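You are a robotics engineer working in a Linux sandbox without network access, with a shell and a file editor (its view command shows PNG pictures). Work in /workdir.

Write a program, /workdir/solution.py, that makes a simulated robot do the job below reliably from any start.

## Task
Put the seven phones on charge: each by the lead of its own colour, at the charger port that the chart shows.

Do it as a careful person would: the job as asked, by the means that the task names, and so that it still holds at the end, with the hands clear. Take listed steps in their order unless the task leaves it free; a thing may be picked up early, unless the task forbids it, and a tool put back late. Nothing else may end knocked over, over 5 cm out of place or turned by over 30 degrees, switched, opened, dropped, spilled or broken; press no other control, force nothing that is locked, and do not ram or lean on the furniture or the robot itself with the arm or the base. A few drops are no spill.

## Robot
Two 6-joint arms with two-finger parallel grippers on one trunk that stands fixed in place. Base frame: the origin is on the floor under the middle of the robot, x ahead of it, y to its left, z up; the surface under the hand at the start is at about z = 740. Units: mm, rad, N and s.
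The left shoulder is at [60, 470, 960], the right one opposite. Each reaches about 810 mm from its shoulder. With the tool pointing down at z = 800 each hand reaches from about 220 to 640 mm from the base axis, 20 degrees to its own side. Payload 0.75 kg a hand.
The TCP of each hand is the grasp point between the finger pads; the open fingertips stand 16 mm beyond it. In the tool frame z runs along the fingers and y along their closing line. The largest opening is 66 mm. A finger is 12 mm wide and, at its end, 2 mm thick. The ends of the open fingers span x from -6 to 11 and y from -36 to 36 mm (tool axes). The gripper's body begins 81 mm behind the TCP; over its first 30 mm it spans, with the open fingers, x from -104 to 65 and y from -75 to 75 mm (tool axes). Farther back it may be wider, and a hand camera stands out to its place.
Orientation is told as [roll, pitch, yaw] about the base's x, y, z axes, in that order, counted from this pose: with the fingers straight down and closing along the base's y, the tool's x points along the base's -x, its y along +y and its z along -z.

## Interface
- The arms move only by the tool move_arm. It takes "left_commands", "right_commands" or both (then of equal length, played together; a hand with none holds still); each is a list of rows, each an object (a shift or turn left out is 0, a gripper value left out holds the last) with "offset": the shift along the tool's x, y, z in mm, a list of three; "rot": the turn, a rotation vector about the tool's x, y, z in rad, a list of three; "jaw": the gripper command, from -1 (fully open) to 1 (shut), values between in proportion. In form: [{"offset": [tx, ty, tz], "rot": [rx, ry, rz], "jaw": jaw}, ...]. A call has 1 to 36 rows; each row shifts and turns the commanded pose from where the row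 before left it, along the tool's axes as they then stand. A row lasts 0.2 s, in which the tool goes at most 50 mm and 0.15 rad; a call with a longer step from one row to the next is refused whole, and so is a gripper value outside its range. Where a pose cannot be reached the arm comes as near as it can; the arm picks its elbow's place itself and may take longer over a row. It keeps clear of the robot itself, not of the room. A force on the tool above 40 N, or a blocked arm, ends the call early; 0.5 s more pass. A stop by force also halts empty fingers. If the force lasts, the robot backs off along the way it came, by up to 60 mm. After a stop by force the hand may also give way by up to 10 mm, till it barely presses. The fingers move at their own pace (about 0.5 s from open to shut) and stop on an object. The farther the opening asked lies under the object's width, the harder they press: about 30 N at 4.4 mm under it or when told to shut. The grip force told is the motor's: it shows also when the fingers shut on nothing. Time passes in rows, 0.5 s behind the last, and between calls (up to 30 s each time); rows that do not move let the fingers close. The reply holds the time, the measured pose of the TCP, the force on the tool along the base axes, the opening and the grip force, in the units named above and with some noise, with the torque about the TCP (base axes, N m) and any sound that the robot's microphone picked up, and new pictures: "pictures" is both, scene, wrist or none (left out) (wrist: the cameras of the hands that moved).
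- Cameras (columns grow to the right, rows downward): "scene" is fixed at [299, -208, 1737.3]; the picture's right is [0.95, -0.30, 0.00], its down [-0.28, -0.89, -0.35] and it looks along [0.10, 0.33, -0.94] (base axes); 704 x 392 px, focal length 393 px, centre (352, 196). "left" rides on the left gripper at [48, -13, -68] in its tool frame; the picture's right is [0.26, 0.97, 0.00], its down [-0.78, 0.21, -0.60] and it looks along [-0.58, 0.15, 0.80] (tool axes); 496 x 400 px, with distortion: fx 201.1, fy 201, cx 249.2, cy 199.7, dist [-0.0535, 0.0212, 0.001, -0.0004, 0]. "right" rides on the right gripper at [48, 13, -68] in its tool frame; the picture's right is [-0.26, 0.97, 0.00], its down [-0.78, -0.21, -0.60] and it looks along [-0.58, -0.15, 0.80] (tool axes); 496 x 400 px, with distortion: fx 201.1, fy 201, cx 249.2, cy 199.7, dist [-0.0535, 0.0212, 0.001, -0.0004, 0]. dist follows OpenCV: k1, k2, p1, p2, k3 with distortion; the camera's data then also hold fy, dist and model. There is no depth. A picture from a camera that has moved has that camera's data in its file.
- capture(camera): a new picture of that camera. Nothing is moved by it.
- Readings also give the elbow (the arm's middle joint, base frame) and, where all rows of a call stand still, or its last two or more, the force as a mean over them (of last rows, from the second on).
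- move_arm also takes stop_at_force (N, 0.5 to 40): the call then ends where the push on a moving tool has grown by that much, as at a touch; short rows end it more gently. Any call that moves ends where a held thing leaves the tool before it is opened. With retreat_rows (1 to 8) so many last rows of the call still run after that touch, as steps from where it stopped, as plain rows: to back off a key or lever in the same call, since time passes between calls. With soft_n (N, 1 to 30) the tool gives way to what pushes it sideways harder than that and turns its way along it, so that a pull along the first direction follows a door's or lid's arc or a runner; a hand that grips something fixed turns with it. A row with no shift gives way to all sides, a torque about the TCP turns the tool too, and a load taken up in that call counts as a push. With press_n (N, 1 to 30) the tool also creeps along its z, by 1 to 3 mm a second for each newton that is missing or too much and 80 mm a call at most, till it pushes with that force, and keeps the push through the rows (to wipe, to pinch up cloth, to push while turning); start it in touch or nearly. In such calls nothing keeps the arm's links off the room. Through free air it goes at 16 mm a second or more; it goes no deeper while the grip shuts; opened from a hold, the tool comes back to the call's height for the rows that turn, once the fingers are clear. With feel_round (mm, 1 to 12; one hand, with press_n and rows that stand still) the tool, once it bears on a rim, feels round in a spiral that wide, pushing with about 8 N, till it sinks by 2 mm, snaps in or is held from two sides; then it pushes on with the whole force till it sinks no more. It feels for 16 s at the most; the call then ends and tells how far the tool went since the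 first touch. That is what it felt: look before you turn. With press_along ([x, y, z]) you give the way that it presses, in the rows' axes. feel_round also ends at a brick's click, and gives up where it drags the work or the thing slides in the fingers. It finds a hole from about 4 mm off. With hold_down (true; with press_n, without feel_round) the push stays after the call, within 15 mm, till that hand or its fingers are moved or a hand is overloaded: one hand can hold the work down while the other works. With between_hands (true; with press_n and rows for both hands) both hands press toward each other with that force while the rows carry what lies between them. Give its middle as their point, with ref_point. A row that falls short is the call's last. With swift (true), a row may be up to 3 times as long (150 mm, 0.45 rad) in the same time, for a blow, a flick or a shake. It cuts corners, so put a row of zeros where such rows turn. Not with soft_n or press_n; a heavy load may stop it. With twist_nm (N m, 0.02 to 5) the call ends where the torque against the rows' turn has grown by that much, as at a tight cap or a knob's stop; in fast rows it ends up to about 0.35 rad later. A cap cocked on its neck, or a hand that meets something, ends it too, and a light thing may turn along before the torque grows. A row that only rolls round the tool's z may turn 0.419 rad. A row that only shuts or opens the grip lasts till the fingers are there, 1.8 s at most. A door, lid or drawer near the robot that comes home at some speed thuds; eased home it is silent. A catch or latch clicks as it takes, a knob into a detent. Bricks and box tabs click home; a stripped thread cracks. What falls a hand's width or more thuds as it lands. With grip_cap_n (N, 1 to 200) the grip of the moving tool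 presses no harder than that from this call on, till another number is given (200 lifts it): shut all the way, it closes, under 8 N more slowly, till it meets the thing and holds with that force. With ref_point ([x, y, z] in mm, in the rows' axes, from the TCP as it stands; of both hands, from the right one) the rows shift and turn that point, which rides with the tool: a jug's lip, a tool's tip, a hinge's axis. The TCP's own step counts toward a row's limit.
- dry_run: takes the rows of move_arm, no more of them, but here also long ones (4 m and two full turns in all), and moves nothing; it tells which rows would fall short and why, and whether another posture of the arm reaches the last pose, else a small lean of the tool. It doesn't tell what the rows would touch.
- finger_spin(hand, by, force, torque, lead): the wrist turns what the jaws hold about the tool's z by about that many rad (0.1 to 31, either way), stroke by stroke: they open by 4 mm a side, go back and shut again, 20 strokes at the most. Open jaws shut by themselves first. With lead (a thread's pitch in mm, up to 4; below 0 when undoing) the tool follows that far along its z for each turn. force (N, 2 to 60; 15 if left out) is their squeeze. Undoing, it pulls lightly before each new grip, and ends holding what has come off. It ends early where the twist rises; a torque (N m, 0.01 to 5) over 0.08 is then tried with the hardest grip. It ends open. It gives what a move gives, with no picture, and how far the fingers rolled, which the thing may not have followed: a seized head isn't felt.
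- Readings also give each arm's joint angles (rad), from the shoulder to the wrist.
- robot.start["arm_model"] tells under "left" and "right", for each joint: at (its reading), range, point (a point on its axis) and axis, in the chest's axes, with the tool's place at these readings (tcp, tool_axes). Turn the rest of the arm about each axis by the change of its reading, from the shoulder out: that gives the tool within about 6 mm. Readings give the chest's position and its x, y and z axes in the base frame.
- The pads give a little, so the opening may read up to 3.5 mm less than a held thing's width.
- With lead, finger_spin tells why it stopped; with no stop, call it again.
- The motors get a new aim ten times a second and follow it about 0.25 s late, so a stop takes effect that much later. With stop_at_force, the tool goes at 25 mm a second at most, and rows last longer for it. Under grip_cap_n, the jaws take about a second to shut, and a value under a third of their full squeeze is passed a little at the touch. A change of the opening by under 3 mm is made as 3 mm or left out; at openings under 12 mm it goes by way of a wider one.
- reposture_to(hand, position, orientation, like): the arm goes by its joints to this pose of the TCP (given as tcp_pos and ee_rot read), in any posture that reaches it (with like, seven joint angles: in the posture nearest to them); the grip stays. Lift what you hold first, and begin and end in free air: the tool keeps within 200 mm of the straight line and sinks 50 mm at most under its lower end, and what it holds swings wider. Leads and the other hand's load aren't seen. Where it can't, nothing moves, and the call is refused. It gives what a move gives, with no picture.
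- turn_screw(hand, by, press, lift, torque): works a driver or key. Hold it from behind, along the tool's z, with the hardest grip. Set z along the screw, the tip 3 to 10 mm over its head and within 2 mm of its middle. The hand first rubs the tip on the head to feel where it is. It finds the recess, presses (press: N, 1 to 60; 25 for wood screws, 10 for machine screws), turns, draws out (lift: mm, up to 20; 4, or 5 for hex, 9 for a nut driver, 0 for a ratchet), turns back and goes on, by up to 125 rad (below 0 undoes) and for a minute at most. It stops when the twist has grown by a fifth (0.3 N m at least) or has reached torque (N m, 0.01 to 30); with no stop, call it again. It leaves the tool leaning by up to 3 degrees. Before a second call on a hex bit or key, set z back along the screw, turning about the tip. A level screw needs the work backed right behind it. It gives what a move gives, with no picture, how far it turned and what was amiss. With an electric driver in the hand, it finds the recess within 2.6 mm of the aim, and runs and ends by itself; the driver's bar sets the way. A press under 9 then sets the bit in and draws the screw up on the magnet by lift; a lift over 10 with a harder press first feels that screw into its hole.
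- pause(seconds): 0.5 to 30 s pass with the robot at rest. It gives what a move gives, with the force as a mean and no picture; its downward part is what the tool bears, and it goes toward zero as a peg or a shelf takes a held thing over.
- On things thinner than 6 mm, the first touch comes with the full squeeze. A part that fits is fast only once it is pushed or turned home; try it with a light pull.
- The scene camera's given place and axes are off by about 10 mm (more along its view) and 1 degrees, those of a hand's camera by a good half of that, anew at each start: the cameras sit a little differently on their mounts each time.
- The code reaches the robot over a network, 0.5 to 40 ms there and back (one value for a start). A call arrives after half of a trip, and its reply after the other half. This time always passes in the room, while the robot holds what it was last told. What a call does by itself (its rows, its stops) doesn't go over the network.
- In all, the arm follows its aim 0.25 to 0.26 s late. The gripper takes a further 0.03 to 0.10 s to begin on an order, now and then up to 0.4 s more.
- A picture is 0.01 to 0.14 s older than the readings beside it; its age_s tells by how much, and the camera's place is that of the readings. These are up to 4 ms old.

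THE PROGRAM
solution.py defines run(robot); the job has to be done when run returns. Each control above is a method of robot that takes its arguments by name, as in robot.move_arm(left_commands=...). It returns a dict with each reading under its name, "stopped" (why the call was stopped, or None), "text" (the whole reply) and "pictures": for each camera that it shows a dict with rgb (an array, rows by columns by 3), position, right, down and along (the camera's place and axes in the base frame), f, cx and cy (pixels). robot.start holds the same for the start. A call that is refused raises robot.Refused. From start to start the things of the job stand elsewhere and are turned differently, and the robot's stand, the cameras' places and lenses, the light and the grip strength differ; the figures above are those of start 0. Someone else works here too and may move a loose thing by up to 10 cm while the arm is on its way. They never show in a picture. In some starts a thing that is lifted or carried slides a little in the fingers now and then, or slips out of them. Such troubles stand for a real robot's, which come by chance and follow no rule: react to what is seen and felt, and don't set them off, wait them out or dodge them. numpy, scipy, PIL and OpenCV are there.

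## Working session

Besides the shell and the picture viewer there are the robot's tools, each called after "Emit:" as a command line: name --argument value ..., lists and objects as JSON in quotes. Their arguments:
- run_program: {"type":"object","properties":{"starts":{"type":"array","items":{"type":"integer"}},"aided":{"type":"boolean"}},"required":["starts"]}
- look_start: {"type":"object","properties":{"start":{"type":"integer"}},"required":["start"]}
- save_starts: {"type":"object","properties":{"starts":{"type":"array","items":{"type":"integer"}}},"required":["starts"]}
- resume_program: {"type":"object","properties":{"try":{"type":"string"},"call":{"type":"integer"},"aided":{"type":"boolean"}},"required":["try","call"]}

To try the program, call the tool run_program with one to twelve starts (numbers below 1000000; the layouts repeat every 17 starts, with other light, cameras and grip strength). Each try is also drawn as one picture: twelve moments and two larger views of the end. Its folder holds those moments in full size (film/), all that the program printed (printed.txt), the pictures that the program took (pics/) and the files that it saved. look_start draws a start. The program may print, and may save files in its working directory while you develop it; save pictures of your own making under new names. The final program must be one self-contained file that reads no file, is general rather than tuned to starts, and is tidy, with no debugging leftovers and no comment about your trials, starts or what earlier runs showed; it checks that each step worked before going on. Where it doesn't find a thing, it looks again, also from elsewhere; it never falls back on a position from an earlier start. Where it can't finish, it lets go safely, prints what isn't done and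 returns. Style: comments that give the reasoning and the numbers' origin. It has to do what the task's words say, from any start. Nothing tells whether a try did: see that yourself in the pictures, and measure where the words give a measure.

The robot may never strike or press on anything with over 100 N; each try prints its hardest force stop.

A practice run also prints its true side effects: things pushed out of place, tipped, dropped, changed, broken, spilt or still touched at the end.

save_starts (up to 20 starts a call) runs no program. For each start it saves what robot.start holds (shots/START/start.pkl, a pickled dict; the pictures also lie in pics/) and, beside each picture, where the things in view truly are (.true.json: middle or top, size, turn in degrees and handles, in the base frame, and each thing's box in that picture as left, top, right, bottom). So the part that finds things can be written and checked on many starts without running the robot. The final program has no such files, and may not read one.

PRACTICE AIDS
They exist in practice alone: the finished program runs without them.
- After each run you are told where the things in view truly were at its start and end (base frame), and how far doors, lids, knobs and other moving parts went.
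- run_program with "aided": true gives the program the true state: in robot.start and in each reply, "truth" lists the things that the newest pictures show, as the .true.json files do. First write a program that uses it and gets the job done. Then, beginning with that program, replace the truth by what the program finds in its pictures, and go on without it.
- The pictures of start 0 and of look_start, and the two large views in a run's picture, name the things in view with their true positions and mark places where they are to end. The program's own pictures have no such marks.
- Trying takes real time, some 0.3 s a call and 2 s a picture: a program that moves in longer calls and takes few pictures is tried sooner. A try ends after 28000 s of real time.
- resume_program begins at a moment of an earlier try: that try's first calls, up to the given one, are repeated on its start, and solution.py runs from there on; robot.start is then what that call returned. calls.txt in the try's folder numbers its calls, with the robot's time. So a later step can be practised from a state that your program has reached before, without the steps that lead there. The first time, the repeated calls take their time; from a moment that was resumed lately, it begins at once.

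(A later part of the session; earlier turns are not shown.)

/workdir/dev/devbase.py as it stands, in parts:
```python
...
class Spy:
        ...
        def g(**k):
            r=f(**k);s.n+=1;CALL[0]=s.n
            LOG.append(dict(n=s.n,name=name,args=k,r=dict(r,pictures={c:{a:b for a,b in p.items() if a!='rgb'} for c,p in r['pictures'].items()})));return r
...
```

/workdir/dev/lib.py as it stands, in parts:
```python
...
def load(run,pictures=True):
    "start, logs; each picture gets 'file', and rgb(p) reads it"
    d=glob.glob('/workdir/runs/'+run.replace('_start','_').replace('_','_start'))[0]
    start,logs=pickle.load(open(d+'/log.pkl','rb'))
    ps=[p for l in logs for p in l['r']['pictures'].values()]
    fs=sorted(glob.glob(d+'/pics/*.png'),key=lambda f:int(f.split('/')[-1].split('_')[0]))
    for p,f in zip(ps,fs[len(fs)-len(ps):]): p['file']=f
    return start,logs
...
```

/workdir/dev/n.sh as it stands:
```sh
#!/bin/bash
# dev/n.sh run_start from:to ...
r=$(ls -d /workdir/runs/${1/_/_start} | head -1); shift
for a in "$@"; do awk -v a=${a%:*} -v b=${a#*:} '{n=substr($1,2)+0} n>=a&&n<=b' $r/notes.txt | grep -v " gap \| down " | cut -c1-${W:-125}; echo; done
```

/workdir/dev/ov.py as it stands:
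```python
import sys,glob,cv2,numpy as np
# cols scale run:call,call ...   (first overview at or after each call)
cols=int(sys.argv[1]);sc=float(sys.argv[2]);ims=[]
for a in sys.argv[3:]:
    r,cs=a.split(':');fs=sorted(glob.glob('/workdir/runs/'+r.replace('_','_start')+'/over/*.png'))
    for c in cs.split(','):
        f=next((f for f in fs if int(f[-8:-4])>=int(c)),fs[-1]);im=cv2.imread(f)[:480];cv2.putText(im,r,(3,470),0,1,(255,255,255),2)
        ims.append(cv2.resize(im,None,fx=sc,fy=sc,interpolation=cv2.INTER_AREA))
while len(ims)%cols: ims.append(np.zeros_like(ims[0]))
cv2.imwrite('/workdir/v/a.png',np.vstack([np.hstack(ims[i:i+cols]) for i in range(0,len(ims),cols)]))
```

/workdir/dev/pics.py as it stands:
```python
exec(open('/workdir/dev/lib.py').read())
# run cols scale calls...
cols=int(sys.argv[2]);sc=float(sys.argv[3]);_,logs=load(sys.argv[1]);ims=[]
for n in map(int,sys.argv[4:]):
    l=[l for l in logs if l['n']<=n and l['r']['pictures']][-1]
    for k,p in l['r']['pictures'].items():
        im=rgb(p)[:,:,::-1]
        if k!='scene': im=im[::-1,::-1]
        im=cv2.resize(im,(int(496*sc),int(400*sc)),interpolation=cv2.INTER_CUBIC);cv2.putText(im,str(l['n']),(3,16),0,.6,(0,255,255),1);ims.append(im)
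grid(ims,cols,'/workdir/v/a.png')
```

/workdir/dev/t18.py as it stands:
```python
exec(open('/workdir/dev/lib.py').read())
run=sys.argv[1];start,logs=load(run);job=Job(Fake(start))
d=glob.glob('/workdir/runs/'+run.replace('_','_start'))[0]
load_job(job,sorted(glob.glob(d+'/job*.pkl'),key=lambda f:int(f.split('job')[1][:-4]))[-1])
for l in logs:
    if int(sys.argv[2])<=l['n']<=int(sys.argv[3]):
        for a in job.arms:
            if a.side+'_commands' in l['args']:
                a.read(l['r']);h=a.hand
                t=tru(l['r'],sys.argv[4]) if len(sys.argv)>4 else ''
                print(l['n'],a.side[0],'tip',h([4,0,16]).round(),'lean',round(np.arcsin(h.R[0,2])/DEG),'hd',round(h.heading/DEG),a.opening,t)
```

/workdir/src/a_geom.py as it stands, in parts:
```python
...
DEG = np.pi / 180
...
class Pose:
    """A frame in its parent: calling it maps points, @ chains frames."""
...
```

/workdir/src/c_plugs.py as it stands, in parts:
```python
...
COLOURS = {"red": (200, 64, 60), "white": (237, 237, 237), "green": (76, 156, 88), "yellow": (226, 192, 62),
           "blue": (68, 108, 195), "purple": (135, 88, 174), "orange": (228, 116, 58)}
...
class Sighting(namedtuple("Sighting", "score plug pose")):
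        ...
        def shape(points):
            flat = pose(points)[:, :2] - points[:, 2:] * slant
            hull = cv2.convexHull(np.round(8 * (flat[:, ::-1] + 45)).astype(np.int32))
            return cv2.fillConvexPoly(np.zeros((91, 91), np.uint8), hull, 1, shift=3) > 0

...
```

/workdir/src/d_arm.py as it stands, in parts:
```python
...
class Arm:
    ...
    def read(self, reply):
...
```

```bash
cd /workdir; cat > dev/t34.py <<'E'
exec(open('/workdir/dev/lib.py').read())
import re
# where the sibling is before and after the first plug goes in
rows=[]
for d in sorted(glob.glob('/workdir/runs/'+sys.argv[1]+'_start*')):
    jobs=sorted(int(f.split('job')[-1][:-4]) for f in glob.glob(d+'/job*.pkl'))
    heads=[]
    for ln in open(d+'/notes.txt'):
        n=int(ln.split()[0][1:]);w=ln.split()[1:]
        if w[0]=='=====': heads.append([n,w[1],w[2] if len(w)>2 else '',[],None])
        if w[0]=='find':
            m=re.search(r'\] (\w+) (\S+) (\S+) \[(.*)\] (\S+)',ln);heads[-1][3].append((float(m[3]),m[1],np.array(m[4].split(),float),float(m[5])))
    for a,b in zip(heads,heads[1:]):
        if a[1]==b[1] and a[1] in COLOURS and a[2]!=b[2] and a[3] and b[3]:
            j=pickle.load(gzip.open(d+'/job%d.pkl'%a[0]));j2=pickle.load(gzip.open(d+'/job%d.pkl'%b[0]))
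            if (a[1],a[2]) not in j2['seated'] or (b[1],b[2]) in j['seated']: continue
            f=max(a[3],key=lambda t:t[0]);g=max(b[3],key=lambda t:t[0]);s=Pose(*j['seen'][b[1],b[2]])
            rows.append('%-6s %-6s %-4s first (%4.0f %4.0f %3.0f) -> y %4.0f | sib (%4.0f %4.0f %3.0f) -> (%4.0f %4.0f %3.0f)'%(a[1],a[2],d.split('start')[1],*f[2][:2],f[3],j['mouths'][a[1],a[2]][1],*s.p[:2],s.heading/DEG,*g[2][:2],g[3]))
print('\n'.join(sorted(rows)))
E
python3 dev/t34.py 021
```

```text
blue   wide   0    first (-114 -209 -31) -> y    0 | sib (-139 -248 -30) -> (-137 -232 -79)
blue   wide   1    first (-163  -94  10) -> y    0 | sib (-152 -211 -22) -> (-151 -212 -80)
blue   wide   10   first (-177  -78  53) -> y    0 | sib ( -32 -237  -6) -> (  32 -240 -40)
blue   wide   11   first (-167 -153  40) -> y    0 | sib ( -48 -211  30) -> ( -73 -217 -55)
blue   wide   12   first ( -67  -80  -1) -> y    0 | sib (-115 -268 -62) -> (-119 -228 -91)
blue   wide   13   first (-176  -73  34) -> y    0 | sib (-122 -202  -7) -> (-121 -208 -54)
blue   wide   2    first (-181  -55  19) -> y    0 | sib (-100 -165  17) -> (-116 -192 -58)
blue   wide   4    first (-173 -110  20) -> y    0 | sib (-112 -225  28) -> (-137 -222 -56)
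blue   wide   5    first (-101  -67  41) -> y    0 | sib ( -16 -206 -13) -> ( -17 -206 -23)
blue   wide   6    first (-174 -122  29) -> y    0 | sib (  16 -285   8) -> ( -71 -281 -58)
blue   wide   7    first (-172 -132  19) -> y    0 | sib (-130 -206   8) -> (-127 -214 -60)
blue   wide   9    first ( -41  -55   9) -> y    0 | sib ( -48 -175 -29) -> ( -48 -173 -37)
green  wide   0    first (-118   -1 -32) -> y  -46 | sib (-180  -10  -0) -> (-128 -137 -52)
green  wide   1    first (-112   11  11) -> y  -46 | sib (-106  -34  10) -> ( -26  -23  33)
green  wide   1    first (-161   47  15) -> y  -46 | sib (-166  -39  -2) -> (-138 -133 -66)
green  wide   10   first ( -26    3 -11) -> y  -46 | sib ( -90  -50  -0) -> ( -28  -82   1)
green  wide   11   first ( -65   24 -15) -> y  -46 | sib ( -79  -20 -15) -> ( -32   -9  43)
green  wide   12   first (-121   31   5) -> y  -46 | sib (-118  -15   5) -> ( -27  -21  28)
green  wide   13   first ( -20  -33   6) -> y  -46 | sib (  -8  -77   9) -> (  -9  -78   5)
green  wide   2    first ( -13   62 -14) -> y  -46 | sib ( -25   19 -13) -> ( -20    9 -10)
green  wide   4    first ( -73   -4  35) -> y  -46 | sib (-180  -40  -0) -> (-135   44  61)
green  wide   5    first (-114    5  -7) -> y  -46 | sib (-122  -41  -8) -> ( -22  -36  26)
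green  wide   6    first ( -69    4   5) -> y  -46 | sib ( -67  -42   6) -> ( -22  -48  19)
green  wide   7    first ( -43   32 -14) -> y  -46 | sib ( -56  -12 -14) -> ( -28  -33   3)
green  wide   9    first ( -87  -39 -34) -> y  -46 | sib ( -87  -38 -35) -> ( -96  -54 -21)
orange wide   0    first ( -23 -335 -39) -> y  -92 | sib ( -53 -369 -38) -> ( -68 -326 -64)
orange wide   1    first (  39 -261 -10) -> y  -92 | sib (  30 -306 -10) -> (  13 -289 -33)
orange wide   10   first (-141 -284  35) -> y  -92 | sib (-117 -323  33) -> (-103 -326 -69)
orange wide   11   first (-169 -180  27) -> y  -92 | sib (  -1 -332   4) -> ( -89 -306 -60)
orange wide   13   first ( -10 -305 -35) -> y  -92 | sib ( -39 -341 -36) -> ( -40 -339 -56)
orange wide   4    first (-174 -176  20) -> y  -92 | sib (-127 -339  28) -> (-144 -323 -81)
orange wide   6    first (-103 -194  32) -> y  -92 | sib ( -94 -207  43) -> ( -61 -226 -31)
orange wide   7    first (  31 -273   5) -> y  -92 | sib (  34 -319   4) -> (   4 -289 -34)
orange wide   9    first ( -30 -301 -22) -> y  -92 | sib ( -49 -342 -21) -> ( -57 -320 -53)
purple narrow 1    first (  44 -173 -10) -> y -168 | sib ( -41   33  22) -> ( -40   35  59)
purple narrow 10   first ( -38 -135   5) -> y -168 | sib ( -40  -89   4) -> ( -25  -70  44)
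purple narrow 11   first ( -46 -134 -14) -> y -168 | sib ( -33  -89 -12) -> ( -16  -71  38)
purple narrow 13   first ( -63 -169 -44) -> y -168 | sib (-115  -60 -87) -> ( -97  -64 -88)
purple narrow 2    first (-158 -186 -22) -> y -168 | sib (-103  -76   9) -> (-123  -51  83)
purple narrow 4    first ( -71 -141 -23) -> y -168 | sib ( -34  -64 -27) -> (  -9  -58   5)
purple narrow 7    first ( -60 -110  20) -> y -168 | sib ( -74  -67  19) -> ( -72  -64  35)
purple narrow 9    first ( -47 -121 -26) -> y -168 | sib ( -32   14 -23) -> ( -17   31  20)
purple wide   0    first ( -41 -152  21) -> y -138 | sib ( -29 -196  16) -> ( -29 -196  -1)
purple wide   6    first ( -75 -121   4) -> y -138 | sib ( -73 -166   4) -> ( -41 -193 -14)
red    wide   0    first (  -8  252 -25) -> y   92 | sib ( -30  213 -25) -> ( -28  213  23)
red    wide   1    first (  19  272 -14) -> y   92 | sib (   6  228 -15) -> ( -17  215  15)
red    wide   10   first ( -28  240 -12) -> y   92 | sib ( -39  196 -12) -> ( -51  189  55)
red    wide   11   first (-181  200  33) -> y   92 | sib (-158  161  34) -> (-147  188 104)
red    wide   12   first (-141  144   1) -> y   92 | sib (-149  101  -7) -> ( -48   76 -159)
red    wide   13   first ( -33  193  20) -> y   92 | sib ( -19  150  20) -> ( -37  143  20)
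red    wide   2    first ( -51  212  -9) -> y   92 | sib ( -61  167  -9) -> ( -54  175  53)
red    wide   4    first ( -92  208  20) -> y   92 | sib ( -80  154  21) -> ( -63  164  68)
red    wide   5    first (  -4  283 -13) -> y   92 | sib ( -15  239 -12) -> ( -38  219   6)
red    wide   6    first ( -18  129 -10) -> y   92 | sib ( -60  200  -0) -> ( -52  201  52)
red    wide   7    first (-121  200 -24) -> y   92 | sib (-140  159 -23) -> (-132  185  85)
red    wide   9    first (-113  188 -28) -> y   92 | sib (-136  148 -27) -> ( -91  178  82)
white  wide   0    first ( -99  338   3) -> y  138 | sib ( -97  291   2) -> ( -99  278  77)
white  wide   1    first ( -75  316  20) -> y  138 | sib ( -62  273  22) -> ( -67  272  59)
white  wide   10   first (  33  356   2) -> y  138 | sib (  33  310   1) -> ( -30  262  34)
white  wide   11   first ( -79  377  32) -> y  138 | sib ( -56  337  32) -> ( -83  281  69)
white  wide   13   first ( -27  304  31) -> y  138 | sib (  45  234  22) -> ( 117 -460  88)
white  wide   2    first ( -17  376  36) -> y  138 | sib (   9  338  37) -> ( -49  272  46)
white  wide   4    first (-155  338  37) -> y  138 | sib (-129  299  37) -> (-132  295  91)
white  wide   5    first ( -86  254  20) -> y  138 | sib ( -86  252  17) -> ( -74  211  55)
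white  wide   6    first ( -40  379  16) -> y  138 | sib ( -29  333  16) -> ( -55  300  54)
white  wide   7    first ( -26  344  26) -> y  138 | sib (  -8  301  26) -> ( -47  265  41)
white  wide   9    first (   3  327 -25) -> y  138 | sib ( -17  285 -25) -> ( -46  261  39)
yellow narrow 0    first (-107   80 -19) -> y    0 | sib ( -90  124 -12) -> ( -77  143  60)
yellow narrow 1    first ( -91  103  -2) -> y    0 | sib ( -88  148   6) -> ( -81  158  62)
yellow narrow 10   first ( -72   81 -30) -> y    0 | sib ( -47  120 -30) -> ( -32  133  38)
yellow narrow 11   first ( -68   81 -34) -> y    0 | sib ( -41  118 -33) -> ( -33  121  43)
yellow narrow 13   first ( -90   63  29) -> y    0 | sib (-110  103  29) -> (-107  122  78)
yellow narrow 2    first ( -74   59  21) -> y    0 | sib ( -84  102  24) -> ( -77  120  66)
yellow narrow 4    first ( -59   58 -34) -> y    0 | sib ( -32   96 -33) -> ( -15  105  32)
yellow narrow 6    first (-119   95 -98) -> y    0 | sib ( -99   93 -99) -> ( -94   40 -113)
yellow narrow 9    first ( -58   69  -7) -> y    0 | sib ( -51  115  -7) -> ( -43  125  34)
yellow wide   5    first (-115   86   3) -> y   46 | sib (-116   41  -0) -> ( -31    9  -2)
yellow wide   7    first (-111  114 -15) -> y   46 | sib (-138    9 -37) -> (-118  -53 -59)
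```

```bash
cd /workdir; W=130 dev/n.sh 021_12 564:590 679:716 | grep -v "locate\|push\|feel"; python3 dev/t18.py 021_12 577 588 "narrow green plug"; python3 dev/ov.py 3 .6 021_12:564,576,665,704,757,793; cp v/a.png v/b.png; python3 dev/pics.py 021_12 3 1.2 565 573 574 690 691 589;  python3 - <<'E'
import cv2,numpy as np
a,b=cv2.imread('v/b.png'),cv2.imread('v/a.png');w=min(a.shape[1],b.shape[1])
cv2.imwrite('v/a.png',np.vstack([a[:,:w],b[:,:w]]))
E
```

```text
#564 ===== yellow narrow 87.10
#575 TROUBLE the plug is not to be seen
#575 ===== tug yellow narrow
#577   tug 79 [-64.92  45.66   2.  ] 18.00 [-174.92   45.66    2.  ] left 30.00
#583   shut 2.40 32.90 [-1.01  2.13  0.62 -0.33 -0.61  0.33]
#588 ===== yellow narrow 94.56
#589   find [-147.67   45.66    0.  ] narrow 0.97 0.97 [-109.77   34.63    3.39] 17.13
#589   grip (14 5.89 left 30.00 15)

#679 ===== green narrow 108.17
#682   find [-50. 110.   0.] narrow 0.80 0.80 [-57.37  59.55   4.1 ] 87.88
#682   grip None
#682   place [-60.  90.   4.] 0.00 0.00 30.56
#683   place [-60.  90.   4.] 0.00 0.00 30.56
#683   shift left 15.00 32
#685   aim 0.57 38 [ 0.03 -3.91  0.22 -1.51 -1.47 -3.66] [-57.34  55.64   4.32]
#686   aim 0.16 11 [-1.22 -2.62 -0.23  1.22 -1.12  0.44] [-58.56  53.03   4.1 ]
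#686 TROUBLE the plug is not where it was seen
#687 ===== green narrow 110.59
#689   find [-70. -46.   0.] narrow 0.66 0.66 [-77.12  67.93   3.79] 103.82
#698   grip (14 14.83 left 30.00 21)
#701   aim 0.46 31 [-1.46  0.97  0.07  0.43  4.28 -4.77] [-78.58  68.9    3.86]
#702   aim 0.34 23 [-0.9   1.87 -0.48  3.21  0.05  3.56] [-79.48  70.77   3.38]
#702 TROUBLE the plug is not where it was seen
#703 ===== tug green narrow
#704   tug 54 [-47.3    9.43   2.  ] -45.99 [-157.3     9.43    2.  ] left 20.00
#710   shut 1.20 33.50 [ 1.65 -1.86  3.83 -1.42 -1.01 -0.36]
#715 ===== green narrow 118.45

577 l tip [-119.   63.  148.] lean -8 hd 0 65.8 ([550.0, 223.0, 795.0], -89.0, 93)
578 l tip [-92.  36.  94.] lean 29 hd 18 23.3 ([550.0, 223.0, 795.0], -89.0, 93)
579 l tip [-91.  34.  23.] lean 29 hd 18 23.3 ([550.0, 223.0, 795.0], -89.0, 93)
580 l tip [-93.  36.  14.] lean 29 hd 18 23.3 ([550.0, 223.0, 795.0], -89.0, 93)
581 l tip [-94.  36.   6.] lean 29 hd 18 23.3 ([550.0, 223.0, 795.0], -89.0, 93)
582 l tip [-95.  35.   4.] lean 29 hd 18 23.5 ([550.0, 223.0, 795.0], -89.0, 93)
583 l tip [-96.  38.   3.] lean 29 hd 18 2.4 ([550.0, 223.0, 795.0], -89.0, 93)
584 l tip [-97.  38.   4.] lean 28 hd 18 2.4 ([550.0, 223.0, 795.0], -89.0, 93)
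585 l tip [-192.   39.   20.] lean 31 hd 0 2.4 ([469.0, 226.0, 746.0], -65.0, 81)
586 l tip [-188.   37.   22.] lean 32 hd 0 23.0 ([470.0, 225.0, 746.0], -65.0, 80)
587 l tip [-226.   47.   48.] lean 31 hd 0 23.5 ([463.0, 203.0, 746.0], -58.0, 80)
588 l tip [-230.   54.   88.] lean 30 hd 0 23.5 ([463.0, 203.0, 746.0], -58.0, 80)
```

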